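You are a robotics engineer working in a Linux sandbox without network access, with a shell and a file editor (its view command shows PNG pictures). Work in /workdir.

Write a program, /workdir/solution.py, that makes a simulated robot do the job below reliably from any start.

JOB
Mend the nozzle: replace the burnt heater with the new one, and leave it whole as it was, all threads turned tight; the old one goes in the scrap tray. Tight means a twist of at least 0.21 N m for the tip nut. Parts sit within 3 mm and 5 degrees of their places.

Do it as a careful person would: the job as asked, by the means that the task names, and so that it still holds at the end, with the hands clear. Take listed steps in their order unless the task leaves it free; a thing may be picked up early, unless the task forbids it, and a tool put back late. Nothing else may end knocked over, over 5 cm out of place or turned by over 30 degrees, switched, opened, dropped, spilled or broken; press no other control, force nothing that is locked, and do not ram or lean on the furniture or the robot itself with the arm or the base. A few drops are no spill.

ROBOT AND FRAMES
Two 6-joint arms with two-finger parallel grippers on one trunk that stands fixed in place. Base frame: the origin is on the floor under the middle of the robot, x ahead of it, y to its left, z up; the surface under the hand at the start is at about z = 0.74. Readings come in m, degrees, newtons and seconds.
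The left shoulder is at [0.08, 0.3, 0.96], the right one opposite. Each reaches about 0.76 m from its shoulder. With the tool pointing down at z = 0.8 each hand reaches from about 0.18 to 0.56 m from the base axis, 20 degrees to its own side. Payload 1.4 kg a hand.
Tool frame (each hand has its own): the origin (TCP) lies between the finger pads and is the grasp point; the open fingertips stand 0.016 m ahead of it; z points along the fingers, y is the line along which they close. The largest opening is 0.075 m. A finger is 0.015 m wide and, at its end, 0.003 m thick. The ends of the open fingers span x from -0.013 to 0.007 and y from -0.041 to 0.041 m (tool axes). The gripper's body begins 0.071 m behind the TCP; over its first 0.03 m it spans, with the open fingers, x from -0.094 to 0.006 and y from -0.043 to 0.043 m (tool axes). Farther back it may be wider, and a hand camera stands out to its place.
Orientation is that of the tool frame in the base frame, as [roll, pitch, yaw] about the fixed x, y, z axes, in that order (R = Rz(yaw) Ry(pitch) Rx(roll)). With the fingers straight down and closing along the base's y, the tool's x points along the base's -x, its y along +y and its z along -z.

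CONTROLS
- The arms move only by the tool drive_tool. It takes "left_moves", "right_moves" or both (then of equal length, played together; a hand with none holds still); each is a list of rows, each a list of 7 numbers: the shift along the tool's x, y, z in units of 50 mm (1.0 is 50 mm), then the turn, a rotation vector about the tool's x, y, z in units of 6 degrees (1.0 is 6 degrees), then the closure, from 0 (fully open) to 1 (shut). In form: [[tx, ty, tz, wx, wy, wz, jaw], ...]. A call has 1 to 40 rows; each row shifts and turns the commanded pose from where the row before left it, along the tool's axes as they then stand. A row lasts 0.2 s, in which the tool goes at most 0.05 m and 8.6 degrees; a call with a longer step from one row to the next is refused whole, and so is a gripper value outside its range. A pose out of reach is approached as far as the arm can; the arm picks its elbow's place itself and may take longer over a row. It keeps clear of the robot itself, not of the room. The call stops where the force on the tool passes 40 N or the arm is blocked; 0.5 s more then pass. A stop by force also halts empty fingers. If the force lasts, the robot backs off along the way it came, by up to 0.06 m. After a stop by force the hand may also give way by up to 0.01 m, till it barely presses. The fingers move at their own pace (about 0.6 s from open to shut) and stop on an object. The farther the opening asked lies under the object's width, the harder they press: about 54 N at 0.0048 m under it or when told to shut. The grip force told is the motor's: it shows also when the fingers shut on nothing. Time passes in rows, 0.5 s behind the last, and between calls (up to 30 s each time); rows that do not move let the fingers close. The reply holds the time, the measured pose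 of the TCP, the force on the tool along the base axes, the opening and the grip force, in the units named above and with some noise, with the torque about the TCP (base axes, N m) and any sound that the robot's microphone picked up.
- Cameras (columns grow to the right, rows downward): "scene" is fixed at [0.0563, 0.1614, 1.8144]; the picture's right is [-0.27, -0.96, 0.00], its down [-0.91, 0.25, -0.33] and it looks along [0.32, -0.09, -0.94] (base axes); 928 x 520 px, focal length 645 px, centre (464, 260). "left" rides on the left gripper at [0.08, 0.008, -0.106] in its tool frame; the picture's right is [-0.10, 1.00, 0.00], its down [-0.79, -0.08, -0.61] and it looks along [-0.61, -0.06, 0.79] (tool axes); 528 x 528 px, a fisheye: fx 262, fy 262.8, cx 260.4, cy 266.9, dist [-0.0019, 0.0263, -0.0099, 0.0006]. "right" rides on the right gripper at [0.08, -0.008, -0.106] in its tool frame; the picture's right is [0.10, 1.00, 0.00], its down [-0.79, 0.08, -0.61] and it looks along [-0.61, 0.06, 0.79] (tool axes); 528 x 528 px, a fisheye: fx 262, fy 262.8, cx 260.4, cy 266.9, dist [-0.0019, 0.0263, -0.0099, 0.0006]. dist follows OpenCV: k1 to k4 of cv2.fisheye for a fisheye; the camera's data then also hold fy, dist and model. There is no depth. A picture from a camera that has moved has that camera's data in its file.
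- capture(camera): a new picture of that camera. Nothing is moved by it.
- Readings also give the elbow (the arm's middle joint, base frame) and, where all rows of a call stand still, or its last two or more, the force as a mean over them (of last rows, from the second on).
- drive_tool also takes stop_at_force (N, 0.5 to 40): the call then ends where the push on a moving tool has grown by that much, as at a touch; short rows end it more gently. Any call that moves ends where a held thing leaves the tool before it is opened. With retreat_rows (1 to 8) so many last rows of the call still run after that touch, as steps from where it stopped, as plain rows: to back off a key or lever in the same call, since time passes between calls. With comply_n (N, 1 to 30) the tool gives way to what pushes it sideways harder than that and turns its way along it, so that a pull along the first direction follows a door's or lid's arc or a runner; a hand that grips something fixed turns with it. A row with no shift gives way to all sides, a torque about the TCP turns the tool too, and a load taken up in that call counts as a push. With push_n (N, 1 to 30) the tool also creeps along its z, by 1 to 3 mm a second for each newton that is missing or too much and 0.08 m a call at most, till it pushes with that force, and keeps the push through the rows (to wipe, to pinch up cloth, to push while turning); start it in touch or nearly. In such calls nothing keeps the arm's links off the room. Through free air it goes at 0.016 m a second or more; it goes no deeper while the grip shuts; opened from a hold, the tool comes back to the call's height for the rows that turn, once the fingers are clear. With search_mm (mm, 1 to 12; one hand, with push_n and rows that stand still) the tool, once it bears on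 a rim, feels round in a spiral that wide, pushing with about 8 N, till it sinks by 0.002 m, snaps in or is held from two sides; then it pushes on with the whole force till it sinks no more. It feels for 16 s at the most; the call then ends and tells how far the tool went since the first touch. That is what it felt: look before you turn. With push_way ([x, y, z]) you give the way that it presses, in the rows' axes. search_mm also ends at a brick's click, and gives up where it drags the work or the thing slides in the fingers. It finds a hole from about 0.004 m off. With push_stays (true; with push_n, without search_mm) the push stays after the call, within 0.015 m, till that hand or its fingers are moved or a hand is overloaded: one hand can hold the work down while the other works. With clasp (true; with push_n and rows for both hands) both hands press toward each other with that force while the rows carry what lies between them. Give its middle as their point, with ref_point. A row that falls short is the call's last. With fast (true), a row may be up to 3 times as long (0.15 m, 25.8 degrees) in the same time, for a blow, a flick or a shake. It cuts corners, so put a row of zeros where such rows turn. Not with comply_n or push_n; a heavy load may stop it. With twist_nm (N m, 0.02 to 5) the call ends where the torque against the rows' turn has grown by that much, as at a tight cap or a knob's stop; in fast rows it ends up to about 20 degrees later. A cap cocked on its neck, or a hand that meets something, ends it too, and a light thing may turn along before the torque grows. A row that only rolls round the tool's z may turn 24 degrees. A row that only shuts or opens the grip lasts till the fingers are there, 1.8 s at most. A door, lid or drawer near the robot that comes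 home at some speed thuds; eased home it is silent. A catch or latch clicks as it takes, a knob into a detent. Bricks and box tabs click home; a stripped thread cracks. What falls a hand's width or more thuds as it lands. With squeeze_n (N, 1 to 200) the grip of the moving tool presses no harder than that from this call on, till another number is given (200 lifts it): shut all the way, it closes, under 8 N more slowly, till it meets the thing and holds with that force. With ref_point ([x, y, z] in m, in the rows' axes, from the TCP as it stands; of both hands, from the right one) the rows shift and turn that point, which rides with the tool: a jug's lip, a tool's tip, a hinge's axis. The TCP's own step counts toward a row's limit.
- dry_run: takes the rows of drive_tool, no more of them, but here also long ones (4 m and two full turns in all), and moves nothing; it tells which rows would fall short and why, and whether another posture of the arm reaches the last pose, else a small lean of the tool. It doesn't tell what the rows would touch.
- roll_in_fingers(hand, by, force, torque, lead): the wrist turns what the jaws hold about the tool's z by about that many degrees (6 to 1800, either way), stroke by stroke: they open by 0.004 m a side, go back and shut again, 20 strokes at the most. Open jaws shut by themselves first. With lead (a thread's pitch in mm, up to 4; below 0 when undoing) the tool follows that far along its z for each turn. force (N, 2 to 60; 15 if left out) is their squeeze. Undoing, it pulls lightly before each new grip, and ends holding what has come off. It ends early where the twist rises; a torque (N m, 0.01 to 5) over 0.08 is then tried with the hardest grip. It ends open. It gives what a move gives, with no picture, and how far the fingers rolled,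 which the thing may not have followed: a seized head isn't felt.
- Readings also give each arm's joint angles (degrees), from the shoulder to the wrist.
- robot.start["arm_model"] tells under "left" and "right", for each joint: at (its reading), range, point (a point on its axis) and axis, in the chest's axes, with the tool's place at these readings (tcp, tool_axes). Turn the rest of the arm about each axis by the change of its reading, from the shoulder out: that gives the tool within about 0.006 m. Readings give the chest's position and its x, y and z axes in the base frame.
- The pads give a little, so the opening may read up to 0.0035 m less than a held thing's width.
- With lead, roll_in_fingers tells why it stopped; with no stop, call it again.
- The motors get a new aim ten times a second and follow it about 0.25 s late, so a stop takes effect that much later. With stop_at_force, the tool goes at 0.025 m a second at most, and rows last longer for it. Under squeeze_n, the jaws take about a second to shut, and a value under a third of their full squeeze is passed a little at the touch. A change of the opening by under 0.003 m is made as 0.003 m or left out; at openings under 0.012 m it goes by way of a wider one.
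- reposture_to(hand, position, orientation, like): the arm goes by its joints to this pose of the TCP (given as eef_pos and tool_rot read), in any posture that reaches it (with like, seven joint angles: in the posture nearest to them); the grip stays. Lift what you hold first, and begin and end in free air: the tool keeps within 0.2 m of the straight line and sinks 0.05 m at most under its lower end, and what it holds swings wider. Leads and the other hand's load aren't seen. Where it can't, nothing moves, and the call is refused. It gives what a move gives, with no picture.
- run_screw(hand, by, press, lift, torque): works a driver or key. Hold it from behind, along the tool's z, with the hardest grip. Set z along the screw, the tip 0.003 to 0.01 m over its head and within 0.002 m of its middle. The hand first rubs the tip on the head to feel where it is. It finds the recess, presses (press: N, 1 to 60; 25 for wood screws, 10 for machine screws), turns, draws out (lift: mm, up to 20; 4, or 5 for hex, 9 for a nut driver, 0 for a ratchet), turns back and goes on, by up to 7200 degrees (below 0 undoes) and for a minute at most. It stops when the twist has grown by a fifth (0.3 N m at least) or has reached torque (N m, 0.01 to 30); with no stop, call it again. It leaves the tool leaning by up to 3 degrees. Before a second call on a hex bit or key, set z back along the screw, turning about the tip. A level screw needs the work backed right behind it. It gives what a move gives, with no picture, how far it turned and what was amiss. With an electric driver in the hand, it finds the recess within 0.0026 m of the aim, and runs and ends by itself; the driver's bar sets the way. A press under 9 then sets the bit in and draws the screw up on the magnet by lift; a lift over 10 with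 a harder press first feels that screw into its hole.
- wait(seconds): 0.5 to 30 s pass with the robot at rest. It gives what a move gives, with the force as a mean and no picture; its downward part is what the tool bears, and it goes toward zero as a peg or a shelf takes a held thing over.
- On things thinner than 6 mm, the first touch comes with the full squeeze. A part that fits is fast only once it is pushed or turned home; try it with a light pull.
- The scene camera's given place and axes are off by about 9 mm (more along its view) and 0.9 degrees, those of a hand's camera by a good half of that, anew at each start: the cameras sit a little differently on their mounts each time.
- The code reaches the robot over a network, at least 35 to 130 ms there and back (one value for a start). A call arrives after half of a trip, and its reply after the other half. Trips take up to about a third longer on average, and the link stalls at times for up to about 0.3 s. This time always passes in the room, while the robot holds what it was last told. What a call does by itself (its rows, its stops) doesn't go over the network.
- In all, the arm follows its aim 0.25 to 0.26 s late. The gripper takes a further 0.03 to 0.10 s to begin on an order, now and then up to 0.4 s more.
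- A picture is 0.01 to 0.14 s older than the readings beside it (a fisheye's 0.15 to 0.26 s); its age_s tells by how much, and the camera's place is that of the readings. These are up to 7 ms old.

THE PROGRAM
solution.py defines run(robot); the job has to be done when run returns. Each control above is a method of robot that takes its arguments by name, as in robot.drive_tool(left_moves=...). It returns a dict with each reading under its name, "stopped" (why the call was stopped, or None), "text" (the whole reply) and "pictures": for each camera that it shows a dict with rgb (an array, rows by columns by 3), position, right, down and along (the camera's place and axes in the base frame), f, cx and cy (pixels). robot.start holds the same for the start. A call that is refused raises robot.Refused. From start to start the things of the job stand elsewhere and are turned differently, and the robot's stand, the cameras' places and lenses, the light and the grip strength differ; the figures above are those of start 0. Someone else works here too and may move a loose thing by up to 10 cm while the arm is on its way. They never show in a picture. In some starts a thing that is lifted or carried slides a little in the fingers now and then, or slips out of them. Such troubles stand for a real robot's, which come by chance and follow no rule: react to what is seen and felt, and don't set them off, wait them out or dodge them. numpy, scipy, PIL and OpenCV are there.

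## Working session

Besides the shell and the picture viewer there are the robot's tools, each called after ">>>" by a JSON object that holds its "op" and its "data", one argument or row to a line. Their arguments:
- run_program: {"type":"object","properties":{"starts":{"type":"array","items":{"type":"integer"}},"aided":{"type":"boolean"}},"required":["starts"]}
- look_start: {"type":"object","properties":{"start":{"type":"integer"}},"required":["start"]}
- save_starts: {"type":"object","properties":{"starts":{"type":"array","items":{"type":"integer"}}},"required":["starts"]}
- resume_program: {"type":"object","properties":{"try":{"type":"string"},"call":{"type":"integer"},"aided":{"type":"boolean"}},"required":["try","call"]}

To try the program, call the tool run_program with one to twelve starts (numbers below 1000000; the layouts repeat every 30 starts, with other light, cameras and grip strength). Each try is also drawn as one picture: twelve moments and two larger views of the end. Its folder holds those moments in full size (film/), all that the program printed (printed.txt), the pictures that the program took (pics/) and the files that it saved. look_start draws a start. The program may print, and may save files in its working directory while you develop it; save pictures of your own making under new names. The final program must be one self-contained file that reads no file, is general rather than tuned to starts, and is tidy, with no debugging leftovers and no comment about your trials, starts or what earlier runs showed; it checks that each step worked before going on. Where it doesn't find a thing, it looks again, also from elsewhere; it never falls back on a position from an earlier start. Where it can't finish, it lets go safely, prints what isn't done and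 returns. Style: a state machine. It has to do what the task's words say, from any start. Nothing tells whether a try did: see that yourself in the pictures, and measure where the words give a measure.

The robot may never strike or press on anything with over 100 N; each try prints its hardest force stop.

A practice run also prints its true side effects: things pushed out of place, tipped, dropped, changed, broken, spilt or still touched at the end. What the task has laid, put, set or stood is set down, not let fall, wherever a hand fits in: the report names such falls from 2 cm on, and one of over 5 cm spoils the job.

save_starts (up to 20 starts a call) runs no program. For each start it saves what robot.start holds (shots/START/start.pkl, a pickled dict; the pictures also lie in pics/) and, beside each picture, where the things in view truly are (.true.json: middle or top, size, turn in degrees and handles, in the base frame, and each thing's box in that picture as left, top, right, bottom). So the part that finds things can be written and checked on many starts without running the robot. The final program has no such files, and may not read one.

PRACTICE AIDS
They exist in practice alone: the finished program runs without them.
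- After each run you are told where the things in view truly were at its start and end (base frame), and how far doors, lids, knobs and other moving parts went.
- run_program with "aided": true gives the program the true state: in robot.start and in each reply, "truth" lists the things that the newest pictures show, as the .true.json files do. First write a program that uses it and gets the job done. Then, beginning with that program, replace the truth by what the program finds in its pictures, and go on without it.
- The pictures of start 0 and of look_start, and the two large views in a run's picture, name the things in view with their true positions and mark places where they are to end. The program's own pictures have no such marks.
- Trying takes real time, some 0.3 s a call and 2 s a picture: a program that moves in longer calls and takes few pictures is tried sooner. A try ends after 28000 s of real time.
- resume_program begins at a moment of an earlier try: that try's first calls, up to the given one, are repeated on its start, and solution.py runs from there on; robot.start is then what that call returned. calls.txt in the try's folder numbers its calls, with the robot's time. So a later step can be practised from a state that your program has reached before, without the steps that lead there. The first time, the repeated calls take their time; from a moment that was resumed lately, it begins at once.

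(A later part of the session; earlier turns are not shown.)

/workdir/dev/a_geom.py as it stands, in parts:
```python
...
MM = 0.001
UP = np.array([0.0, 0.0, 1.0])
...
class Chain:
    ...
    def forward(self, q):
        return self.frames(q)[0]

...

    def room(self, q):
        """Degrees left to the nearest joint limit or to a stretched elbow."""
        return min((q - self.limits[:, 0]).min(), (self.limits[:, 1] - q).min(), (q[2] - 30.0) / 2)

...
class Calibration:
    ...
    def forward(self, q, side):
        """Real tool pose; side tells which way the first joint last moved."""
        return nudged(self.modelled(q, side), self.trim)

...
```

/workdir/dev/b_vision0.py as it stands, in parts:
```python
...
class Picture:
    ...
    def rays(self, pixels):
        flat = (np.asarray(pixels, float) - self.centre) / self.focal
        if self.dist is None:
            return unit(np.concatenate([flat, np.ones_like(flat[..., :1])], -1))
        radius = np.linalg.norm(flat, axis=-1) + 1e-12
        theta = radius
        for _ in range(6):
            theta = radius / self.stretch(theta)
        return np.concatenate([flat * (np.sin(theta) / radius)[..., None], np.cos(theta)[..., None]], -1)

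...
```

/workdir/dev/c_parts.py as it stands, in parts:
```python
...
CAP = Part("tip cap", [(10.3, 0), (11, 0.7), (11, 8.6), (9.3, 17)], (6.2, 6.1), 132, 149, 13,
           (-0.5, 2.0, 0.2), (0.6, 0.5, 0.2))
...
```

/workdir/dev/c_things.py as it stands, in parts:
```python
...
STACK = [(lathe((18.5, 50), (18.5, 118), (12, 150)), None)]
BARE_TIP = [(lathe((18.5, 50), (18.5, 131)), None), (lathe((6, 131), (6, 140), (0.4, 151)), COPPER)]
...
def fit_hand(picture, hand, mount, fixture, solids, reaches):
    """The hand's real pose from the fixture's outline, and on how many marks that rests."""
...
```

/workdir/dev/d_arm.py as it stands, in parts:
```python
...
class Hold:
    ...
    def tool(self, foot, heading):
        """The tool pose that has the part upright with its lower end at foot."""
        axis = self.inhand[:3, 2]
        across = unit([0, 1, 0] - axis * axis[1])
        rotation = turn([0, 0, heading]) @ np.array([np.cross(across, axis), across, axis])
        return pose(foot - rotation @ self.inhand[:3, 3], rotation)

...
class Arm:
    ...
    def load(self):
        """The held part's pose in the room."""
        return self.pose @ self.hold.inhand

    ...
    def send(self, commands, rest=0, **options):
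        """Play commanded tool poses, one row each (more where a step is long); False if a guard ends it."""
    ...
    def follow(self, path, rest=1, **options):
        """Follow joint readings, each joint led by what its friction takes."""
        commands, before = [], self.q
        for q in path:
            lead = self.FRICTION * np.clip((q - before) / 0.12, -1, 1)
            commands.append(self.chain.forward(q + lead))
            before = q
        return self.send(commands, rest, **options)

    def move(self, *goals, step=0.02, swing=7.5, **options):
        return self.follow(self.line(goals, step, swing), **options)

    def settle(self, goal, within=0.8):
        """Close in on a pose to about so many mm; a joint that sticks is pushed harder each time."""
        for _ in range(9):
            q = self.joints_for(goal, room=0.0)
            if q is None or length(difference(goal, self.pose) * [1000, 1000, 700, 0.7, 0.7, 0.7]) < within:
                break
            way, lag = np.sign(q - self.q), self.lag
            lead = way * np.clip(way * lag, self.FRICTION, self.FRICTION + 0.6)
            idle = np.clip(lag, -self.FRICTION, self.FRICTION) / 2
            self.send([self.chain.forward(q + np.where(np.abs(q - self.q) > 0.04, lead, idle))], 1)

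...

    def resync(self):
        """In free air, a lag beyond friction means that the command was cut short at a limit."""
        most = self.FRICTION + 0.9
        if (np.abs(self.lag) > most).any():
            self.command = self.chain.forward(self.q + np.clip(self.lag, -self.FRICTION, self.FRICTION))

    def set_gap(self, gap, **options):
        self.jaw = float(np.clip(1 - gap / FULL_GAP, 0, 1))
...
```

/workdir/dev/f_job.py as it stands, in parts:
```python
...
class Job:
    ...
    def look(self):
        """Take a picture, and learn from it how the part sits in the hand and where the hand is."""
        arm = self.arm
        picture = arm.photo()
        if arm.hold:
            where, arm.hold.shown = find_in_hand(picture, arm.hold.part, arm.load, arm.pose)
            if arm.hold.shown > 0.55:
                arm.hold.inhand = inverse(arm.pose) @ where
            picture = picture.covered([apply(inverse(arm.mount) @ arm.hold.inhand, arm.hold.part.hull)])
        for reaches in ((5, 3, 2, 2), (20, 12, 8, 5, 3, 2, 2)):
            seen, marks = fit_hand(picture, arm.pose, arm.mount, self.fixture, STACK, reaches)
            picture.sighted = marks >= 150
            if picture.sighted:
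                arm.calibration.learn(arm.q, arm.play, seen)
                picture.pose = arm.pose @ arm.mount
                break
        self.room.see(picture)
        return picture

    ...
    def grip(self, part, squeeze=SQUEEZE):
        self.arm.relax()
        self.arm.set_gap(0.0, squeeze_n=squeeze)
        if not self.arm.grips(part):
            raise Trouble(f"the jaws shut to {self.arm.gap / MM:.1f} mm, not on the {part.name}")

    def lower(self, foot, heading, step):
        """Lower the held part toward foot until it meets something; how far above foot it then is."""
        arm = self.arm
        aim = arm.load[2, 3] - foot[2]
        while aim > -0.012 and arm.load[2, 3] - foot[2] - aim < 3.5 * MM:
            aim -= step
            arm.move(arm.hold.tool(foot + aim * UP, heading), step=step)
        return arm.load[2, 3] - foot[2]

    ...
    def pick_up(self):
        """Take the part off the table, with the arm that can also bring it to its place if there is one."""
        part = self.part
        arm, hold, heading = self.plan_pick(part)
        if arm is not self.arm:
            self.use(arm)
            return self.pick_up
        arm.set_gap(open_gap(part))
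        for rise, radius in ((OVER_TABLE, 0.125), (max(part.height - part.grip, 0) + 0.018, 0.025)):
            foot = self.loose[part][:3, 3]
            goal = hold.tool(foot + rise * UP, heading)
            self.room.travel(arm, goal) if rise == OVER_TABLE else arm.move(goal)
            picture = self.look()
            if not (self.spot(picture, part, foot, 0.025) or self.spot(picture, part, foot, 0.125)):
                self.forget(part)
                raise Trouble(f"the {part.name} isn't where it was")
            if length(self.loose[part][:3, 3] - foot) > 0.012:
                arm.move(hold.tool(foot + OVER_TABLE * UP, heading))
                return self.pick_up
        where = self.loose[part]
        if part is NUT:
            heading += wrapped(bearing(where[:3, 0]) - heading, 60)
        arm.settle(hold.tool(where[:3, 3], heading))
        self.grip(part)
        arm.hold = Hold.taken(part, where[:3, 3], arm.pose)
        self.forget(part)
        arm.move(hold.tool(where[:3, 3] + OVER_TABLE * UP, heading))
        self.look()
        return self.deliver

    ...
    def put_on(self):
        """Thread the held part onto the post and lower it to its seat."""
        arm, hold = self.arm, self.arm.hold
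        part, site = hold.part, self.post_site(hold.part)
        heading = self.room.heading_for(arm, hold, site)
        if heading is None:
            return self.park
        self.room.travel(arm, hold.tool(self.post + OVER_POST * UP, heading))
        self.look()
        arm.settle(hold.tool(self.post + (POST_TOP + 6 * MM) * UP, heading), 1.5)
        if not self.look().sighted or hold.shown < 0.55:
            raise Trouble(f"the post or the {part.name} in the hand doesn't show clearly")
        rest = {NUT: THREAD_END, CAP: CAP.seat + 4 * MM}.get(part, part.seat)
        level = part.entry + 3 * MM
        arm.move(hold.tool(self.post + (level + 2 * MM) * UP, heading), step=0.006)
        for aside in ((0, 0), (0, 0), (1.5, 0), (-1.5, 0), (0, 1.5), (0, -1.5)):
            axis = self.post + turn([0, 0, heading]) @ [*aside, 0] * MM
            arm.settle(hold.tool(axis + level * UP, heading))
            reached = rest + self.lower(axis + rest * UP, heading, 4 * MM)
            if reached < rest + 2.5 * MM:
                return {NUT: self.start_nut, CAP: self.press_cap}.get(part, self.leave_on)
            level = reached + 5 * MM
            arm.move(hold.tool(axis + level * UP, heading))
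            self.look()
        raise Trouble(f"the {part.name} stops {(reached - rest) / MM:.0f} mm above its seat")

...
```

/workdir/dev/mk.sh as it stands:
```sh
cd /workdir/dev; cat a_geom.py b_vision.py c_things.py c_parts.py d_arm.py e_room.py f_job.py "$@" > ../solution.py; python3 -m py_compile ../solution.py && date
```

```bash
cd /workdir/dev && cat c_parts.py e_room.py x_dev.py lib.py
```

```text
class Part:
    """A part with a bore. Its frame lies on its axis, at its lower end (sizes in mm).

    seat is its level on the post, entry the level below which it fits closely.
    tone is its lightness, warmth and greenness against the table's, with their leeway.
    """

    def __init__(self, name, profile, bores, seat, entry, grip, tone, leeway, corners=36):
        self.name, self.corners = name, corners
        self.hull = lathe(*profile, corners=corners)
        self.bores = [circle(bores[0], 0), circle(bores[1], profile[-1][1])]
        self.radius = max(radius for radius, _ in profile) * MM
        self.width = 2 * self.radius * math.cos(math.pi / corners)
        self.height, self.seat, self.entry, self.grip = profile[-1][1] * MM, seat * MM, entry * MM, grip * MM
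        self.reversible = bores[0] == bores[1]
        self.tone, self.leeway = np.array(tone), np.array(leeway)

    def solids(self, where):
        """Its body, and the bore of the end that faces the camera."""
        level = inverse(where)[2, 3]
        bore = self.bores[:1] if level < 0 else self.bores[1:] if level > self.height else []
        return [(apply(where, points), ANY) for points in [self.hull] + bore]

    def middle(self, where):
        return apply(where, self.height / 2 * UP)

    def likeness(self, picture):
        return np.exp(-0.5 * (((picture.tones - self.tone) / self.leeway) ** 2).sum(2))

    def rests(self, fallen):
        """The ways it can rest on the table with its middle over the origin."""
        spins = (0, 15, 30, 45) if self.corners == 6 else (0,)
        turns = [(turn([0, 0, spin]), self.height / 2) for spin in spins]
        if fallen:
            turns += [] if self.reversible else [(turn([180, 0, 0]), self.height / 2)]
            turns += [(turn([0, 0, yaw]) @ turn([0, 90, 0]) @ turn([0, 0, 30]), self.width / 2)
                      for yaw in range(0, 180 if self.reversible else 360, 15)]
        return [pose(level * UP - axes[:, 2] * self.height / 2, axes) for axes, level in turns]


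def barrel(radius, height, chamfer):
    return [(radius - chamfer, 0), (radius, chamfer), (radius, height - chamfer), (radius - chamfer, height)]


CAP = Part("tip cap", [(10.3, 0), (11, 0.7), (11, 8.6), (9.3, 17)], (6.2, 6.1), 132, 149, 13,
           (-0.5, 2.0, 0.2), (0.6, 0.5, 0.2))
NUT = Part("tip nut", barrel(16.7, 13, 0.4), (9.4, 9.4), 118, 132, 12.5, (-1.2, 0.15, 0), (0.5, 0.2, 0.12), corners=6)
RING = Part("insulating ring", barrel(18.5, 10, 0.3), (11.3, 11.3), 108, 131, 12.5, (0.6, 0.25, 0), (0.35, 0.2, 0.12))
TUBE = Part("shield tube", barrel(18.45, 50, 0.4), (16, 11.4), 58, 105, 35, (-0.2, 0.05, 0), (0.9, 0.25, 0.15))
OLD_HEATER = Part("burnt heater", barrel(15, 55, 0.8), (11.3, 11.3), 50, 131, 41, (-1.3, 0.5, 0), (0.5, 0.25, 0.12))
NEW_HEATER = Part("new heater", barrel(15, 55, 0.8), (11.3, 11.3), 50, 131, 41, (-0.7, 1.0, 0.2), (0.7, 0.35, 0.13))


def fit_part(picture, part, where, spread, reaches, axes=np.eye(3), covers=None):
    """Refine a part's pose; spread is how far it may be off along and about the given axes."""
    centre = pose(part.middle(where), axes)
    own = inverse(centre) @ where
    view = inverse(picture.pose) @ centre
    covers = picture.covers if covers is None else covers

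    def placing(step):
        return view @ nudged(np.eye(4), step) @ own

    def marks_at(placed):
        return outline_marks(picture, part.solids(placed) + covers, spacing=2.0)

    step, hits, share = fit_outline(picture, marks_at, placing, spread, reaches)
    return picture.pose @ placing(step), share if hits > 20 else 0.0


def match_part(picture, part, likeness, where, shifts):
    """How well outline and colour of a part match the picture, for each shift of a pose."""
    view = inverse(picture.pose)
    solids = part.solids(view @ where)
    points, normals, _ = outline_marks(picture, solids)
    if len(points) < 20:
        return np.zeros(len(shifts))
    every = max(1, len(points) // 50)
    points, (across, down) = points[::every], normals[::every].T
    body = silhouette(solids[0][0])[0]
    body = 0.75 * body[::max(1, len(body) // 10)] + 0.25 * part.middle(view @ where)
    shifts = (shifts @ view[:3, :3].T)[:, None]
    grain = sample(picture.grain, picture.project(points + shifts))
    outline = (grain[..., 0] * (across ** 2 - down ** 2) + grain[..., 1] * 2 * across * down).mean(1)
    return outline * (0.3 + 0.7 * np.sqrt(sample(likeness, picture.project(body + shifts)).mean(1)))


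def search_part(picture, part, around, radius, fallen=False, floor=TABLE_Z):
    """Poses in which the part may rest on the table near a point, with their scores, the best first."""
    likeness = part.likeness(picture)
    tile = np.arange(-0.024, 0.025, 0.002)
    shifts = np.stack(np.meshgrid(tile, tile, [0]), -1).reshape(-1, 3)
    count = math.ceil(radius / 0.05 - 0.5)
    found = []
    for step in itertools.product(range(-count, count + 1), repeat=2):
        centre = np.r_[around[:2] + 0.05 * np.array(step), floor]
        pixels = picture.pixels(centre + shifts + part.height / 2 * UP)[None]
        promise = sample(likeness, pixels) * sample(picture.open_view, pixels)
        if 0.05 * length(step) > radius + 0.025 or promise.max() < 0.3:
            continue
        for rest in part.rests(fallen):
            scores = match_part(picture, part, likeness, shifted(rest, centre), shifts)
            found.append((scores.max(), shifted(rest, centre + shifts[scores.argmax()])))
    found.sort(key=lambda item: -item[0])
    refined = []
    for _, where in found[:5]:
        spin = 8 if part.corners == 6 or where[2, 2] ** 2 < 0.5 else 0
        where, share = fit_part(picture, part, where, [4 * MM, 4 * MM, 2.5 * MM, 0.8, 0.8, spin], (4, 3, 2, 2))
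        refined.append((share * match_part(picture, part, likeness, where, np.zeros((1, 3)))[0], where))
    return sorted(refined, key=lambda item: -item[0])


def find_on_post(picture, part, post, levels):
    """The part's pose on the post at one of some levels, and the share of its outline that shows there."""
    likeness, shifts = part.likeness(picture), np.outer(levels, UP)
    rests = [shifted(rest, post) for rest in part.rests(False)]
    scores = np.array([match_part(picture, part, likeness, rest, shifts) for rest in rests])
    rest, level = np.unravel_index(scores.argmax(), scores.shape)
    spread = [0.6 * MM, 0.6 * MM, 2 * MM, 1.5, 1.5, 8 if part.corners == 6 else 0]
    return fit_part(picture, part, shifted(rests[rest], shifts[level]), spread, (3, 2, 2))


def find_in_hand(picture, part, where, tool):
    """The pose of a held part that may have slid or swivelled between the pads, and the share that shows."""
    def refined(guess, slack):
        spread = [slack * MM, 0.4 * MM, slack * MM, 0.6, 2 * slack, 0.6]
        return fit_part(picture, part, guess, spread, (4, 3, 2, 2), tool[:3, :3], covers=[])

    best = refined(where, 1.2)
    if best[1] > 0.8:
        return best
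    fits, likeness = [(best[1] + 0.08, best)], part.likeness(picture)
    slides = np.array([[x, 0, z] for x in range(-12, 13) for z in np.arange(-12, 22, 1.5)]) * MM @ tool[:3, :3].T
    for swivel in range(-40, 41, 8):
        turned = tool @ pose(GRIP_POINT, turn([0, swivel, 0])) @ pose(-GRIP_POINT) @ inverse(tool) @ where
        fit = refined(shifted(turned, slides[match_part(picture, part, likeness, turned, slides).argmax()]), 2.5)
        fits.append((fit[1] - abs(swivel) / 500, fit))
    return max(fits, key=lambda item: item[0])[1]


# ---------------------------------------------------------------------------
# The room: what is in the way, and ways round it
# ---------------------------------------------------------------------------
# A place for a part: its foot, how far above that the hand arrives, and what may be touched there.
Site = namedtuple("Site", "foot rise touched")
LOW_THINGS = TABLE_Z + 0.055


class Room:
    def __init__(self):
        self.solids = {}
        self.bare = np.zeros(FLOOR.shape[:2], np.uint8)
        self.put("pedestal", PEDESTAL)

    def put(self, name, points):
        self.solids[name] = np.unique(ConvexHull(points).equations.round(6), axis=0)

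    def see(self, picture):
        shown, bare = bare_table(picture)
        shown &= np.linalg.norm(FLOOR - picture.pose[:3, 3], axis=2) < 0.45
        self.bare[shown] = cv2.medianBlur(np.uint8(bare | ~shown), 5)[shown]

    def clearances(self, tool, body, touched=()):
        """Distances from balls that ride on the tool to each solid and, last, to the level of low things."""
        centres, radii = apply(tool, body[:, :3]), body[:, 3]
        return np.array([((centres @ planes[:, :3].T + planes[:, 3]).max(1) - radii).min()
                         for name, planes in self.solids.items() if name not in touched]
                        + [(centres[:, 2] - radii).min() - LOW_THINGS])

    def is_bare(self, spot):
        return self.bare[np.linalg.norm(FLOOR - spot, axis=2) < 0.028].all()

    def free_spots(self):
        """Points of the table with no other thing near them."""
        space = cv2.distanceTransform(self.bare, cv2.DIST_L2, 3) * CELL
        spots = FLOOR[::4, ::4][space[::4, ::4] > 0.035]
        return [spot for spot in spots if self.clearances(pose(spot + 0.005 * UP), np.zeros((1, 4)))[:-1].min() > 0.058]

    def heading_for(self, arm, hold, site, flats=None):
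        """The heading at which the arm best takes or leaves a part at a site, or None."""
        body = hand_balls(open_gap(hold.part))
        radial = arm.heading_to(site.foot)
        offsets = np.arange(-70, 71, 10) if flats is None else wrapped(flats - radial, 60) + np.array([-60, 0, 60])
        ranked = []
        for offset in offsets:
            tool = hold.tool(site.foot, radial + offset)
            clear = min(self.clearances(raised(tool, rise), body, site.touched)[:-1].min()
                        for rise in np.linspace(0, site.rise, 4))
            if clear > 6 * MM:
                ranked.append((abs(offset) * 0.15 * MM - min(clear, 22 * MM), radial + offset))
        for _, heading in sorted(ranked):
            tool = hold.tool(site.foot, heading)
            if all(arm.joints_for(raised(tool, rise)) is not None for rise in (site.rise, 0)):
                return heading
        return None

    @staticmethod
    def lifted(arm, q, tool, level):
        """Joint readings with the hand raised to a level, and drawn in as far as that needs."""
        if tool[2, 3] >= TABLE_Z + level:
            return q
        inward = -direction(arm.heading_to(tool[:3, 3]))
        for pull in np.arange(0, 0.16, 0.025):
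            found = arm.joints_for(shifted(tool, pull * inward + (TABLE_Z + level - tool[2, 3]) * UP), q)
            if found is not None:
                return found
        return q

    def travel(self, arm, goal):
        """Take the hand and its load to a pose in free air, by the lowest way that is clear."""
        end = arm.joints_for(goal, room=0.5)
        if end is None:
            raise Trouble(f"the {arm.side} hand can't reach {goal[:3, 3].round(3)}")
        body = np.vstack([hand_balls(arm.gap)] + ([arm.hold.balls()] if arm.hold else []))
        needed = np.minimum(np.minimum(self.clearances(arm.pose, body), self.clearances(goal, body)) - 3 * MM, 0.018)
        levels = (0.0, 0.13, 0.17, 0.21, 0.245)
        ups = [self.lifted(arm, arm.q, arm.pose, level) for level in levels]
        downs = [self.lifted(arm, end, goal, level) for level in levels]
        best = (-math.inf, None)
        for up, down in sorted(itertools.product(range(len(levels)), repeat=2), key=sum):
            path = []
            for first, last in itertools.pairwise([arm.q, ups[up], downs[down], end]):
                path += list(np.linspace(first, last, math.ceil(np.abs(last - first).max() / 3.0) + 1)[1:])
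            spare = min([(self.clearances(arm.calibration.forward(q, 0), body) - needed).min() for q in path] or [0])
            best = max(best, (spare, path), key=lambda item: item[0])
            if spare >= 0:
                break
        if best[0] < -0.012:
            raise Trouble(f"the {arm.side} hand has no clear way to {goal[:3, 3].round(3)}")
        arm.follow(best[1])
        arm.resync()


def open_gap(part):
    return part.width + 0.024




# ---- development harness ----
import pickle, io, os, time, traceback
np.set_printoptions(precision=4, suppress=True, linewidth=200)
LOG, OUT, STATE = [], open('dev.txt', 'w'), dict(name='', clock=0.0, truth={}, calls=0)
PARTS = {p.name: p for p in (CAP, NUT, RING, TUBE, OLD_HEATER, NEW_HEATER)}
RESUME = None
STOP_AT = None
def say(*a):
    print(f"[{STATE['calls']:4d} {STATE['clock']:6.1f}]", *a, file=OUT, flush=True)
_print = print
def print(*a, **k):
    _print(*a, **k)
    if 'file' not in k: say('>>>', *a)
class Counted:
    def __init__(self, robot): self._r, self.start, self.Refused = robot, robot.start, robot.Refused
    def __getattr__(self, name):
        f = getattr(self._r, name)
        def g(*a, **k):
            r = f(*a, **k); STATE['calls'] += 1; STATE['clock'] = r.get('clock', STATE['clock']); STATE['reply'] = r
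            if name == 'capture': STATE['truth'] = {t['name']: t for t in r.get('truth', [])}
            extra = [l for l in r['text'].split('\n') if l and not l.startswith(('left', 'right', 'chest', 'clock'))]
            if name != 'capture' and (extra or r['stopped']): say('   !!', r['stopped'], extra)
            return r
        return g
def mm(v): return (np.asarray(v) * 1000).round(1)
def rel(job, p): return mm(np.asarray(p) - job.post) if job.fixture is not None else mm(p)
def true_of(job, name):
    t = STATE['truth'].get(name)
    if t is None: return None
    ny = round(job.post[1] / 0.05) * 0.05
    R = turn([0, 0, wrapped(bearing(job.fixture[:3, 0]), 180)])
    return R @ (np.array(t['centre']) - [0.48, STATE.get('ny', ny), 0.74]) + job.post, t['tilt']
def wrap(cls, name, after):
    f = getattr(cls, name)
    def g(self, *a, **k):
        r = f(self, *a, **k); after(self, r, *a, **k); return r
    setattr(cls, name, g)
def after_look(job, pic):
    a = job.arm
    for n in ('shield tube', 'tip cap'):
        if 'ny' not in STATE and n in STATE['truth']: STATE['ny'] = round(STATE['truth'][n]['centre'][1] / .05) * .05
    LOG.append(dict(tag=STATE['name'], call=STATE['calls'], side=a.side, pic=pic.data, tool=a.pose, mount=a.mount, gap=a.gap, truth=STATE['truth'], N=job.fixture, ok=pic.sighted,
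                    hold=a.hold and (a.hold.part.name, a.hold.inhand), loose={p.name: w for p, w in job.loose.items()}, stack=[p.name for p in job.stack]))
    s = f'  look#{len(LOG)-1} sighted={pic.sighted} trim={(a.calibration.trim*[1e3,1e3,1e3,1,1,1]).round(1)}'
    if a.hold:
        h = a.hold; t = true_of(job, h.part.name)
        s += f' held share={h.shown:.2f} foot_in_tool={mm(h.inhand[:3,3])} axis={h.inhand[:3,2].round(3)} lean={angle_between(a.load[:3,2],UP):.1f} foot={rel(job,a.load[:3,3])}'
        if t: s += f' err={mm(h.part.middle(a.load)-t[0])} truetilt={t[1]}'
    say(s)
def after_spot(job, r, pic, part, around, radius, fallen=False):
    t = true_of(job, part.name)
    say(f'  spot {part.name} r={radius} -> {r}', r and mm(job.loose[part][:3, 3]), ('err', mm(part.middle(job.loose[part]) - t[0])) if r and t else ('true', mm(t[0]), t[1]) if t else '')
def after_send(a, r, commands, rest=0, **k):
    j = STATE['job']
    say(f"      {a.side[0]} n={len(commands)} {'foot' if a.hold else 'grip'}={rel(j, a.load[:3,3] if a.hold else apply(a.pose, GRIP_POINT))} hd={bearing(a.pose[:3,1])-90:.1f} lag={a.lag.round(1)} F={np.round(STATE['reply'][a.side+'_wrist_force'],0)} Mz={a.torque[2]} gap={a.gap*1000:.1f} {k or ''}")
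wrap(Job, 'look', after_look); wrap(Job, 'spot', after_spot); wrap(Arm, 'send', after_send)
wrap(Job, 'spot_tray', lambda j, r, p: say('  tray', r, r and mm(j.tray[:3, 3])))
_fop = find_on_post
def find_on_post(pic, part, post, levels):
    w, s = _fop(pic, part, post, levels); t = STATE['truth'].get(part.name)
    say(f'  on_post {part.name} at {mm(w[:3,3]-post)} yaw={bearing(w[:3,0])%60:.1f} lean={angle_between(w[:3,2],UP):.1f} share={s:.2f}', t and f"true z={(t['centre'][2]-.74-part.height/2)*1000:.1f} yaw={t['yaw']%60} tilt={t['tilt']}")
    return w, s
class P(pickle.Pickler):
    def persistent_id(self, o):
        if isinstance(o, Counted): return ('robot',)
        if isinstance(o, Part): return ('part', o.name)
        if isinstance(o, type) and globals().get(o.__name__) is o and o.__module__ == Job.__module__: return ('class', o.__name__)
class U(pickle.Unpickler):
    def persistent_load(self, i): return STATE['robot'] if i[0] == 'robot' else PARTS[i[1]] if i[0] == 'part' else globals()[i[1]]
class Halt(BaseException): pass
def staged(name):
    f = getattr(Job, name)
    def g(job):
        STATE['name'] = name
        with open(f"cp_{STATE['calls']}.pkl", 'wb') as o: P(o).dump((job, name, STATE.get('ny')))
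        say(f"== {name} part={job.part and job.part.name} arm={job.arm.side} stack={len(job.stack)} cpu={time.process_time():.0f}")
        if STOP_AT and STOP_AT(job, name): raise Halt
        return f(job)
    setattr(Job, name, g)
for _n in 'survey seek take_off draw_off unscrew pick_up park scrap put_on leave_on start_nut tighten press_cap inspect recover'.split():
    if hasattr(Job, _n): staged(_n)
def run(robot):
    robot = STATE['robot'] = Counted(robot)
    try:
        if RESUME:
            job, name, ny = U(open(f'/workdir/runs/{RESUME[0]}/cp_{RESUME[1]}.pkl', 'rb')).load(); STATE['calls'] = RESUME[1]
            if ny is not None: STATE['ny'] = ny
        else:
            job, name = Job(robot), 'survey'
        STATE['job'] = job
        job.run(getattr(job, name))
    except Halt: pass
    except Exception: print(traceback.format_exc())
    finally:
        pickle.dump(LOG, open('log.pkl', 'wb'))
        _print('end', STATE['name'], 'clock', STATE['clock'], 'calls', STATE['calls'])
import sys, pickle, glob
exec(open('/workdir/dev/a_geom.py').read()); exec(open('/workdir/dev/b_vision.py').read()); exec(open('/workdir/dev/c_things.py').read()); exec(open('/workdir/dev/c_parts.py').read())
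np.set_printoptions(precision=4, suppress=True, linewidth=200)
def load(run): return pickle.load(open(glob.glob(f'/workdir/runs/{run}')[0] + '/log.pkl', 'rb'))
def cam_of(e): return e['tool'] @ e['mount']
def overlay(e, curves, box, z=4, cam=None, gamma=.75):
    pic = Picture(e['pic']); cam = cam_of(e) if cam is None else cam
    im = (255 * (pic.rgb[box[1]:box[3], box[0]:box[2]] / 255) ** gamma).astype(np.uint8)
    im = cv2.resize(im, None, fx=z, fy=z, interpolation=cv2.INTER_CUBIC)
    for pts in curves:
        px = (pic.project(apply(inverse(cam), pts)) - box[:2] + .5) * z - .5
        for p in px: cv2.circle(im, (int(round(p[0])), int(round(p[1]))), 1, (255, 0, 255), -1)
    return im
def tile(ims, cols, out='/workdir/pics/a.png'):
    h = max(i.shape[0] for i in ims); w = max(i.shape[1] for i in ims)
    W = np.zeros((h * ((len(ims) + cols - 1) // cols), w * min(cols, len(ims)), 3), np.uint8)
    for k, im in enumerate(ims): W[k // cols * h:k // cols * h + im.shape[0], k % cols * w:k % cols * w + im.shape[1]] = im
    cv2.imwrite(out, W[..., ::-1])
def side_rect(e, n, z0, z1, half=25, s=8):
    pic = Picture(e['pic']); cam = cam_of(e)
    v = unit((n - cam[:3, 3]) * [1, 1, 0]); a = np.cross(v, UP)
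    xs = np.arange(-half, half, 1 / s); zs = np.arange(z1, z0, -1 / s)
    P = n + (xs[None, :, None] * a + zs[:, None, None] * UP) * MM
    im = sample(pic.rgb, pic.project(apply(inverse(cam), P.reshape(-1, 3))).reshape(len(zs), len(xs), 2))
    im = (255 * (im / 255) ** .75).astype(np.uint8)
    for z in range(z0, z1, 10):
        y = int((z1 - z) * s); cv2.line(im, (0, y), (30, y), (255, 255, 0), 1); cv2.putText(im, str(z), (0, y - 2), 0, .45, (255, 255, 0), 1)
    for x in range(-20, 21, 5):
        for y in range(0, im.shape[0], 20): im[y:y + 3, int((x + half) * s)] = (255, 0, 255)
    return im
def top_rect(e, c, half=24, s=8, cam=None):
    pic = Picture(e['pic']); cam = cam_of(e) if cam is None else cam
    xs = np.arange(-half, half, 1 / s)
    P = np.asarray(c) + (xs[None, :, None] * np.array([1., 0, 0]) - xs[:, None, None] * np.array([0, 1., 0])) * MM
    im = sample(pic.rgb, pic.project(apply(inverse(cam), P.reshape(-1, 3))).reshape(len(xs), len(xs), 2))
    im = (255 * (im / 255) ** .6).astype(np.uint8)
    for x in range(-20, 21, 5):
        for y in range(-20, 21, 5): cv2.circle(im, (int((x + half) * s), int((y + half) * s)), 1, (255, 0, 255), -1)
    return im
import json
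def layout(i):
    T={}
    for c in ('scene','left','right'):
        d=json.load(open(f'/workdir/shots/{i}/pics/000_{c}.true.json'))
        d=d if isinstance(d,list) else d.get('things',d)
        for t in d: T[t['name']]=t
    return T
def start_of(i): return pickle.load(open(f'/workdir/shots/{i}/start.pkl','rb'))
def pic_of(e):
    p = Picture(e['pic']); p.pose = cam_of(e); p.covers = placed_solids(inverse(e['mount']), hand_solids(e['gap'])); return p
def draw(pic, solids, where, box=(0,0,528,528), z=1):
    pts,_,_ = outline_marks(pic, placed_solids(inverse(pic.pose)@where, solids) + pic.covers)
    im = cv2.resize((255*(pic.rgb[box[1]:box[3], box[0]:box[2]]/255)**.75).astype(np.uint8), None, fx=z, fy=z, interpolation=cv2.INTER_CUBIC)
    for p in (pic.project(pts) - box[:2] + .5)*z - .5: cv2.circle(im, (int(round(p[0])), int(round(p[1]))), 0 if z < 3 else 1, (255,0,255), -1)
    return im
def draw_part(pic, part, where, z=4, half=50):
    pts,_,_ = outline_marks(pic, part.solids(inverse(pic.pose)@where) + pic.covers, 3)
    c = np.clip(pic.pixels(part.middle(where)).round().astype(int), half, 527-half); box=(c[0]-half,c[1]-half,c[0]+half,c[1]+half)
    im = cv2.resize((255*(pic.rgb[box[1]:box[3], box[0]:box[2]]/255)**.7).astype(np.uint8), None, fx=z, fy=z, interpolation=cv2.INTER_CUBIC)
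    for p in (pic.project(pts) - box[:2] + .5)*z - .5: cv2.circle(im, (int(round(p[0])), int(round(p[1]))), 1, (255,0,255), -1)
    return im
def part_by(name): return {p.name:p for p in (CAP,NUT,RING,TUBE,OLD_HEATER,NEW_HEATER)}[name]
def to_world(e, t):
    N=e['N']; tn=[v['centre'] for k,v in e['truth'].items() if k in('shield tube','tip cap')][0]
    R=turn([0,0,wrapped(bearing(N[:3,0]),180)])
    return R@(np.array(t)-[tn[0],tn[1],.74])+N[:3,3]
def tone_at(pic, part, where):
    view=inverse(pic.pose); body=silhouette(apply(view@where,part.hull))[0]; body=.75*body+.25*part.middle(view@where)
    t=sample(pic.tones,pic.project(body)[None])[0]; return np.median(t,0).round(2), t.std(0).round(2)
```

```bash
cd /workdir/runs/018_start0 && tail -n 75 dev.txt | cut -c1-220; ls | head -50
```

```text
[ 340  531.2]       l n=1 foot=[ -1.6  -0.2 133.9] hd=-25.0 lag=[ 0.2 -1.6  1.6 -1.2 -0.4 -0. ] F=[ 0.  1. -2.] Mz=0.05 gap=28.8 
[ 341  532.2]       l n=1 foot=[  3.6   0.8 134.6] hd=-24.7 lag=[ 0.  -1.5  1.5 -0.8 -0.1 -0. ] F=[ 1. -0. -1.] Mz=-0.04 gap=28.8 
[ 342  533.3]       l n=1 foot=[ -1.8   0.2 133.7] hd=-24.9 lag=[ 0.1 -1.5  1.4 -0.2 -0.4 -0.1] F=[ 2. -1. -1.] Mz=0.01 gap=28.8 
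[ 343  534.5]       l n=1 foot=[  0.3   0.2 133.8] hd=-24.9 lag=[ 0.1 -1.4  1.3 -0.6  0.4  0. ] F=[ 2. -1. -0.] Mz=-0.04 gap=28.8 
[ 344  535.9]       l n=2 foot=[  2.3  -1.  133.8] hd=-24.9 lag=[-0.  -0.6  1.6 -1.1 -0.2  0.1] F=[ 0. -0. -1.] Mz=-0.02 gap=28.8 
[ 345  537.0]       l n=1 foot=[  1.5  -0.1 141.3] hd=-24.8 lag=[ 0.  -0.9  0.5 -0.2  0.   0.1] F=[-1.  0. -3.] Mz=-0.02 gap=28.8 
[ 346  537.0]   look#43 sighted=True trim=[-0.5 -0.4 -0.8 -0.  -0.2 -0. ] held share=0.72 foot_in_tool=[13.9 -0.4 46. ] axis=[-0.34   0.006 -0.94 ] lean=0.2 foot=[  0.9  -0.5 141.4] err=[-1.3  0.5 -0.1] truetilt=0
[ 347  538.5]       l n=1 foot=[  1.   -0.5 141.1] hd=-24.9 lag=[-0.  -0.4  1.1 -0.7 -0.   0. ] F=[-2.  1. -1.] Mz=0.03 gap=28.8 
[ 348  539.6]       l n=1 foot=[  2.2  -1.  141.3] hd=-24.9 lag=[-0.  -0.2  1.5 -0.7 -0.   0. ] F=[-0. -0. -0.] Mz=0.04 gap=28.8 
[ 349  540.7]       l n=1 foot=[ -1.4   0.9 139. ] hd=-24.8 lag=[ 0.  -0.1  1.1 -0.6 -0.  -0. ] F=[-0. -1. -1.] Mz=-0.01 gap=28.8 
[ 350  541.7]       l n=1 foot=[  1.7  -0.4 141.2] hd=-24.8 lag=[ 0.  -0.1  0.8 -0.8 -0.1 -0.1] F=[-1.  0. -2.] Mz=0.02 gap=28.8 
[ 351  542.8]       l n=1 foot=[  1.8  -0.4 141.5] hd=-24.8 lag=[ 0.  -0.7  1.3 -0.9 -0.1 -0.3] F=[-1.  0. -2.] Mz=0.03 gap=28.8 
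[ 352  543.9]       l n=1 foot=[  2.6  -0.8 141.5] hd=-24.8 lag=[ 0.1 -0.4  1.7 -1.  -0.1 -0.2] F=[-1. -0. -3.] Mz=-0.02 gap=28.8 
[ 353  544.9]       l n=1 foot=[  3.2  -1.  139.9] hd=-24.8 lag=[ 0.1 -0.7  1.1 -0.4 -0.1 -0.1] F=[ 1. -1. -1.] Mz=0.01 gap=28.8 
[ 354  546.0]       l n=1 foot=[ -2.2   1.2 138.8] hd=-24.9 lag=[ 0.  -0.3  1.1 -0.2 -0.  -0. ] F=[-2.  2. -2.] Mz=0.01 gap=28.8 
[ 355  547.1]       l n=1 foot=[ -1.    0.8 138.9] hd=-24.7 lag=[ 0.  -0.2  1.2 -0.8 -0.1  0.1] F=[-1.  0. -1.] Mz=0.0 gap=28.8 
[ 356  548.3]       l n=2 foot=[  2.2  -0.6 139.5] hd=-24.8 lag=[ 0.1 -0.1  1.3 -0.8 -0.2 -0.2] F=[-0. -1. -1.] Mz=-0.03 gap=28.8 
[ 357  549.4]       l n=1 foot=[  0.8   0.  143.9] hd=-24.8 lag=[ 0.   0.4 -0.5  0.6 -0.2 -0.1] F=[-2.  1. -2.] Mz=-0.01 gap=28.8 
[ 358  549.4]   look#44 sighted=True trim=[-0.2  0.  -0.6 -0.  -0.2  0. ] held share=0.75 foot_in_tool=[13.9 -0.4 46. ] axis=[-0.34   0.006 -0.94 ] lean=0.2 foot=[  1.1   0.4 144.2] err=[-2.   0.3 -0.3] truetilt=0
[ 359  551.0]       l n=1 foot=[  2.7  -0.3 144. ] hd=-24.9 lag=[ 0.1  0.   0.6  0.  -0.5 -0.2] F=[-2.  1. -2.] Mz=0.01 gap=28.8 
[ 360  552.1]       l n=1 foot=[  3.2  -0.9 144.3] hd=-24.8 lag=[ 0.3 -1.1  1.3 -0.6 -0.2  0.3] F=[ 2. -0. -2.] Mz=0.01 gap=28.8 
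[ 361  553.3]       l n=1 foot=[  2.    0.8 141.1] hd=-24.8 lag=[ 0.3 -1.3  0.6 -0.1  0.2  0.2] F=[-0. -0. -2.] Mz=0.01 gap=28.8 
[ 362  554.4]       l n=1 foot=[  1.5  -1.1 143. ] hd=-24.8 lag=[ 0.3 -1.4 -0.5  0.6 -0.4  0.1] F=[-1. -1. -1.] Mz=-0.02 gap=28.8 
[ 363  555.5]       l n=1 foot=[  3.5   0.4 146.2] hd=-24.7 lag=[ 0.1 -1.4 -0.   0.5  0.  -0.3] F=[ 0.  0. -2.] Mz=0.0 gap=28.8 
[ 364  556.5]       l n=1 foot=[  3.   -1.4 146.2] hd=-25.0 lag=[ 0.2 -1.3  0.8 -0.4 -0.4 -0. ] F=[ 1.  0. -1.] Mz=0.01 gap=28.8 
[ 365  557.6]       l n=1 foot=[  2.3   0.5 143.3] hd=-24.8 lag=[ 0.2 -0.4  0.6  0.1  0.1  0.3] F=[ 1. -1. -1.] Mz=0.01 gap=28.8 
[ 366  558.7]       l n=1 foot=[  2.2  -1.  146.4] hd=-24.8 lag=[ 0.1 -0.9  0.3 -0.1 -0.5  0.2] F=[-1.  1. -2.] Mz=0.0 gap=28.8 
[ 367  559.8]       l n=1 foot=[  4.7  -1.7 146.7] hd=-24.9 lag=[ 0.1 -0.9  0.9 -0.2 -0.3 -0.3] F=[ 1. -2. -2.] Mz=0.0 gap=28.8 
[ 368  561.0]       l n=2 foot=[  4.   -1.4 143.9] hd=-24.8 lag=[ 0.1 -0.3  0.8 -0.2 -0.2 -0. ] F=[ 1. -0. -2.] Mz=0.01 gap=28.8 
[ 369  562.3]       l n=2 foot=[  3.6  -1.2 142.5] hd=-24.8 lag=[ 0.  -0.4  1.2 -0.8 -0.2 -0.1] F=[ 2. -1. -1.] Mz=0.02 gap=28.8 
[ 370  563.4]       l n=1 foot=[  2.2  -0.7 148.7] hd=-24.9 lag=[-0.   0.1  0.1  0.1 -0.3 -0.1] F=[-2.  1. -3.] Mz=0.0 gap=28.8 
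[ 371  563.4]   look#45 sighted=True trim=[-0.1 -0.4 -0.6  0.1 -0.2  0. ] held share=0.76 foot_in_tool=[13.8 -0.4 46.1] axis=[-0.339  0.007 -0.941] lean=0.1 foot=[  2.4  -1.1 148.6] err=[-1.7  0.7 -0.9] truetilt=0
[ 372  565.0]       l n=1 foot=[  1.7  -1.1 147.6] hd=-24.9 lag=[-0.2 -1.6  2.  -1.  -0.5 -0.1] F=[ 2. -2. -2.] Mz=-0.03 gap=28.8 
[ 373  566.1]       l n=1 foot=[  2.2  -0.6 146.6] hd=-24.8 lag=[-0.1 -2.2  2.2 -1.2 -0.2 -0.1] F=[ 1. -1. -1.] Mz=-0.02 gap=28.8 
[ 374  567.2]       l n=1 foot=[  2.1   0.2 146.6] hd=-24.8 lag=[ 0.1 -1.6  1.3 -0.5 -0.3 -0.2] F=[ 1. -1. -2.] Mz=0.03 gap=28.8 
[ 375  568.2]       l n=1 foot=[ -2.5   1.4 146.4] hd=-24.8 lag=[ 0.3 -1.6  1.3 -0.1 -0.5  0.2] F=[ 2. -1. -1.] Mz=-0.02 gap=28.8 
[ 376  569.3]       l n=1 foot=[ -1.8   1.1 146.3] hd=-25.0 lag=[ 0.3 -1.6  1.4 -0.8 -0.1 -0.1] F=[-1.  1. -1.] Mz=0.01 gap=28.8 
[ 377  570.4]       l n=1 foot=[  0.6   1.3 146.7] hd=-24.6 lag=[ 0.3 -1.5  1.2 -0.6  0.2  0.2] F=[ 1.  0. -1.] Mz=-0.06 gap=28.8 
[ 378  571.5]       l n=1 foot=[ -3.    1.6 145.6] hd=-24.9 lag=[ 0.3 -1.4  0.9  0.2 -0.4 -0.2] F=[ 1. -1. -2.] Mz=0.02 gap=28.8 
[ 379  572.6]       l n=1 foot=[  1.8   0.8 151.1] hd=-24.7 lag=[ 0.3 -1.4  0.5 -0.7  0.2  0.2] F=[ 0.  0. -2.] Mz=-0.01 gap=28.8 
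[ 380  573.6]       l n=1 foot=[  2.5   0.2 150.6] hd=-25.1 lag=[ 0.3 -1.3  1.1 -0.6 -0.7 -0. ] F=[ 2. -0. -1.] Mz=0.03 gap=28.8 
[ 381  574.9]       l n=2 foot=[  1.1   0.8 148.9] hd=-24.9 lag=[ 0.2 -0.3  1.2 -0.4 -0.6  0.4] F=[ 0. -1. -0.] Mz=-0.01 gap=28.8 
[ 382  576.2]       l n=2 foot=[  0.6   0.6 142.9] hd=-24.9 lag=[ 0.1 -0.8  0.8 -0.3 -0.6  0.2] F=[-0.  0. -1.] Mz=0.02 gap=28.8 
[ 383  577.5]       l n=2 foot=[  2.5   0.2 142.1] hd=-24.8 lag=[ 0.1 -0.8  1.4 -0.6 -0.5  0.2] F=[ 1.  0. -1.] Mz=0.03 gap=28.8 
[ 384  578.9]       l n=3 foot=[  1.1   0.5 136.2] hd=-24.8 lag=[ 0.1 -0.5  1.  -0.5 -0.4  0.1] F=[ 1. -1. -1.] Mz=0.01 gap=28.8 
[ 385  580.2]       l n=2 foot=[  0.5   1.4 130.4] hd=-24.8 lag=[ 0.2 -0.5  0.5 -0.2 -0.   0.1] F=[-0. -0. -3.] Mz=0.04 gap=28.8 
[ 386  581.5]       l n=2 foot=[  1.8   1.3 130.3] hd=-24.8 lag=[ 0.3 -0.2  1.4 -0.8  0.1  0.2] F=[ 0.  1. -1.] Mz=-0.03 gap=28.8 
[ 387  582.5]       l n=1 foot=[  1.4   1.  140.3] hd=-24.8 lag=[ 0.2 -0.9  1.  -0.5 -0.1  0.3] F=[ 0. -1. -2.] Mz=0.0 gap=28.8 
[ 388  582.5]   look#46 sighted=True trim=[-0.2 -0.3 -0.7  0.1 -0.2  0. ] held share=0.70 foot_in_tool=[14.  -0.4 46.1] axis=[-0.341  0.006 -0.94 ] lean=0.3 foot=[  1.3   1.3 140.2] err=[-1.8  0.2 -0.3] truetilt=0
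[ 389  584.1]       l n=1 foot=[  0.9   1.5 133.7] hd=-24.8 lag=[ 0.   0.2  1.5 -0.8 -0.7 -0.3] F=[ 0. -1. -1.] Mz=0.03 gap=28.8 
[ 390  585.2]       l n=1 foot=[  1.8   0.8 133.9] hd=-24.9 lag=[-0.  -1.1  1.4 -0.8 -0.8 -0.1] F=[ 1. -1. -1.] Mz=0.02 gap=28.8 
[ 391  586.3]       l n=1 foot=[  1.6   0.3 134.1] hd=-24.9 lag=[-0.  -1.5  1.4 -0.2 -0.4 -0. ] F=[ 0. -1. -2.] Mz=0.02 gap=28.8 
[ 392  587.4]       l n=1 foot=[  1.7   2.7 134.4] hd=-24.7 lag=[ 0.2 -1.7  1.6 -0.5  0.3  0.2] F=[-0.  1. -2.] Mz=0.01 gap=28.8 
[ 393  588.4]       l n=1 foot=[  1.5   2.  134.6] hd=-24.8 lag=[ 0.2 -1.5  1.2 -0.5 -0.5 -0.2] F=[ 3. -1. -0.] Mz=0.05 gap=28.8 
[ 394  589.5]       l n=1 foot=[  0.9   2.3 134. ] hd=-24.7 lag=[ 0.3 -1.4  1.  -0.2 -0.2  0.2] F=[ 4. -1. -1.] Mz=0.01 gap=28.8 
[ 395  590.5]       l n=1 foot=[  0.2   2.4 134.4] hd=-24.9 lag=[ 0.4 -1.7  0.7 -0.1 -0.2 -0.2] F=[-1.  1. -2.] Mz=-0.02 gap=28.8 
[ 396  591.6]       l n=1 foot=[ -0.4   1.2 134.6] hd=-24.8 lag=[ 0.3 -1.5  0.9 -0.8 -0.5  0.1] F=[ 1.  1. -2.] Mz=0.01 gap=28.8 
[ 397  592.7]       l n=1 foot=[  0.2   1.  134.6] hd=-24.9 lag=[-0.  -1.7  1.5 -1.3 -0.5 -0.3] F=[-0. -1. -2.] Mz=0.01 gap=28.8 
[ 398  593.9]       l n=2 foot=[  3.4   0.  134.9] hd=-24.9 lag=[-0.1 -1.   1.9 -1.2 -0.1 -0.1] F=[-0. -0. -2.] Mz=0.02 gap=28.8 
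[ 399  595.0]       l n=1 foot=[  2.6   0.7 140.7] hd=-24.8 lag=[-0.  -1.   0.3  0.2 -0.3 -0.1] F=[-0.  0. -2.] Mz=0.0 gap=28.8 
[ 400  595.0]   look#47 sighted=True trim=[-0.5 -0.1 -1.   0.1 -0.2  0. ] held share=0.73 foot_in_tool=[13.9 -0.3 46.1] axis=[-0.339  0.005 -0.941] lean=0.3 foot=[  2.5   0.9 140.4] err=[-1.6  0.8 -0.1] truetilt=0
[ 401  596.6]       l n=1 foot=[  0.1   3.9 140.1] hd=-24.2 lag=[ 0.3 -1.2  0.8 -0.2  0.   0.2] F=[-1.  2. -2.] Mz=0.0 gap=28.8 
[ 402  597.6]       l n=1 foot=[ -0.8   0.1 140.8] hd=-25.0 lag=[ 0.5 -1.3  1.2 -0.9 -0.4 -0. ] F=[ 1. -2. -1.] Mz=0.02 gap=28.8 
[ 403  598.7]       l n=1 foot=[  1.5  -1.6 141. ] hd=-24.9 lag=[ 0.4 -1.3  1.2 -0.7  0.1  0.3] F=[ 1.  0. -1.] Mz=0.0 gap=28.8 
[ 404  599.8]       l n=1 foot=[ -4.9  -0.5 139.1] hd=-25.0 lag=[-0.  -0.4  1.1 -0.5 -0.5  0.2] F=[ 1.  0. -2.] Mz=0.0 gap=28.8 
[ 405  600.8]       l n=1 foot=[ -0.7   0.9 139.1] hd=-24.7 lag=[ 0.  -0.7  0.9 -0.5 -0.2  0.4] F=[ 1. -1. -1.] Mz=0.01 gap=28.8 
[ 406  601.9]       l n=1 foot=[  2.4  -0.4 143.3] hd=-24.7 lag=[ 0.3 -0.5  0.5 -0.6 -0.1  0.4] F=[-2.  2. -2.] Mz=-0.05 gap=28.8 
[ 407  602.9]       l n=1 foot=[  2.7  -0.5 143.2] hd=-24.5 lag=[ 0.4 -0.6  1.1 -0.6 -0.1  0.3] F=[-0. -1. -0.] Mz=-0.01 gap=28.8 
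[ 408  604.0]       l n=1 foot=[  0.6  -0.6 140.6] hd=-25.0 lag=[ 0.5  0.5  1.6 -0.5 -0.1 -0.1] F=[ 0. -0. -1.] Mz=0.02 gap=28.8 
[ 409  605.1]       l n=1 foot=[ -0.2  -1.8 140.9] hd=-24.9 lag=[ 0.4 -0.8  1.5 -0.8 -0.1  0.2] F=[ 0.  1. -2.] Mz=0.0 gap=28.8 
[ 410  606.3]       l n=2 foot=[  1.2  -2.8 140.7] hd=-25.0 lag=[ 0.1 -0.6  1.6 -1.1 -0.2 -0. ] F=[ 0. -1.  0.] Mz=0.06 gap=28.8 
[ 411  607.4]       l n=1 foot=[  3.3  -2.8 153.3] hd=-24.8 lag=[-0.1 -0.8  1.4 -0.5  0.   0.1] F=[-0. -0. -1.] Mz=0.01 gap=28.8 
[ 412  607.4]   look#48 sighted=True trim=[-0.7 -0.  -0.7 -0.  -0.3 -0. ] held share=0.77 foot_in_tool=[14.  -0.3 46.1] axis=[-0.341  0.005 -0.94 ] lean=0.8 foot=[  3.   -2.7 153.6] err=[-2.5  0.2 -0.9] truetilt=0
[ 412  607.4] >>> Trouble: the new heater stops 91 mm above its seat.
[ 412  607.4] == recover part=new heater arm=left stack=0 cpu=21
calls.txt
cp_0.pkl
cp_13.pkl
cp_184.pkl
cp_186.pkl
cp_197.pkl
cp_213.pkl
cp_215.pkl
cp_225.pkl
cp_236.pkl
cp_238.pkl
cp_249.pkl
cp_260.pkl
cp_262.pkl
cp_27.pkl
cp_273.pkl
cp_276.pkl
cp_280.pkl
cp_29.pkl
cp_297.pkl
cp_306.pkl
cp_307.pkl
cp_325.pkl
cp_40.pkl
cp_412.pkl
dev.txt
film
film.png
log.pkl
pics
printed.txt
solution.py
```

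View /workdir/start0/pics/000_scene.png

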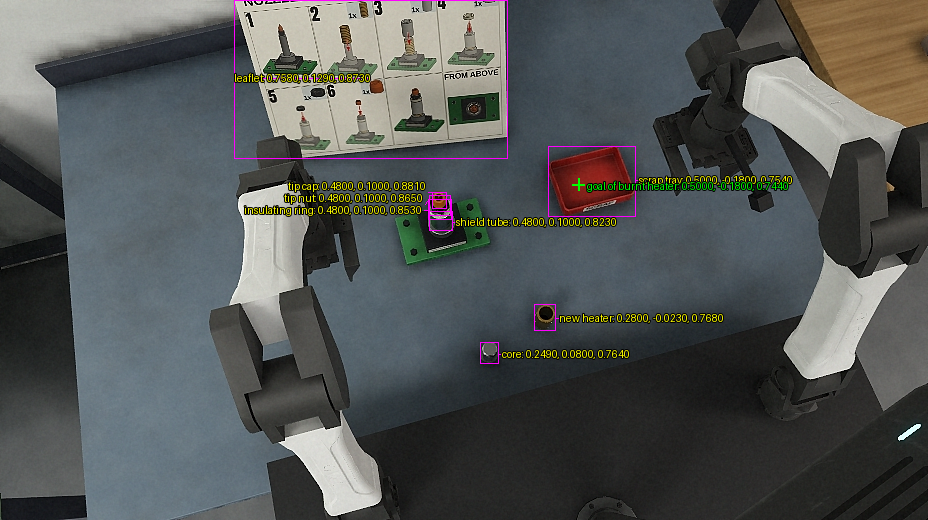

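```bash
cd /workdir/dev && python3 - <<'E'
import re
def sub(f,a,b,n=1):
    s=open(f).read(); assert s.count(a)>=1,(f,a); open(f,'w').write(s.replace(a,b) if n==0 else s.replace(a,b,n))
sub('d_arm.py','''    def resync(self):
        """In free air, a lag beyond friction means that the command was cut short at a limit."""
        most = self.FRICTION + 0.9
        if (np.abs(self.lag) > most).any():
            self.command = self.chain.forward(self.q + np.clip(self.lag, -self.FRICTION, self.FRICTION))

''','')
sub('e_room.py','        arm.resync()\n','')
sub('d_arm.py','commands.append(self.chain.forward(q + lead))','commands.append(self.chain.forward(self.chain.within_limits(q + lead)))')
sub('d_arm.py','self.send([self.chain.forward(q + np.where(np.abs(q - self.q) > 0.04, lead, idle))], 1)','''aim = q + np.where(np.abs(q - self.q) > 0.04, lead, idle)
            self.send([self.chain.forward(self.chain.within_limits(aim))], 1)''')
sub('d_arm.py','def settle(self, goal, within=0.8):','def settle(self, goal, within=1.2):')
sub('d_arm.py','for _ in range(9):','for _ in range(6):')
sub('a_geom.py','''    def room(self, q):''','''    def within_limits(self, q):
        return np.clip(q, self.limits[:, 0] + 0.3, self.limits[:, 1] - 0.3)

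    def room(self, q):''')
sub('f_job.py','''        for reaches in ((5, 3, 2, 2), (20, 12, 8, 5, 3, 2, 2)):
            seen, marks = fit_hand(picture, arm.pose, arm.mount, self.fixture, STACK, reaches)''','''        nozzle = STACK if CAP in self.stack else BARE_TIP
        for reaches in ((5, 3, 2, 2), (20, 12, 8, 5, 3, 2, 2)):
            seen, marks = fit_hand(picture, arm.pose, arm.mount, self.fixture, nozzle, reaches)''')
sub('f_job.py','arm.load[2, 3] - foot[2] - aim < 3.5 * MM','arm.load[2, 3] - foot[2] - aim < 6 * MM')
sub('f_job.py','while aim > -0.012 and','while aim > -0.014 and')
sub('f_job.py','''        arm.settle(hold.tool(where[:3, 3], heading))
        self.grip(part)''','''        arm.move(hold.tool(where[:3, 3], heading), step=0.01)
        arm.settle(hold.tool(where[:3, 3], heading))
        self.grip(part)''')
sub('f_job.py','''            level = reached + 5 * MM
            arm.move(hold.tool(axis + level * UP, heading))
            self.look()
''','''            level = reached + 4 * MM
            arm.move(hold.tool(axis + level * UP, heading))
''')
E
sh mk.sh x_dev.py
```

```text
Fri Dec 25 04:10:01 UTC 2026
```

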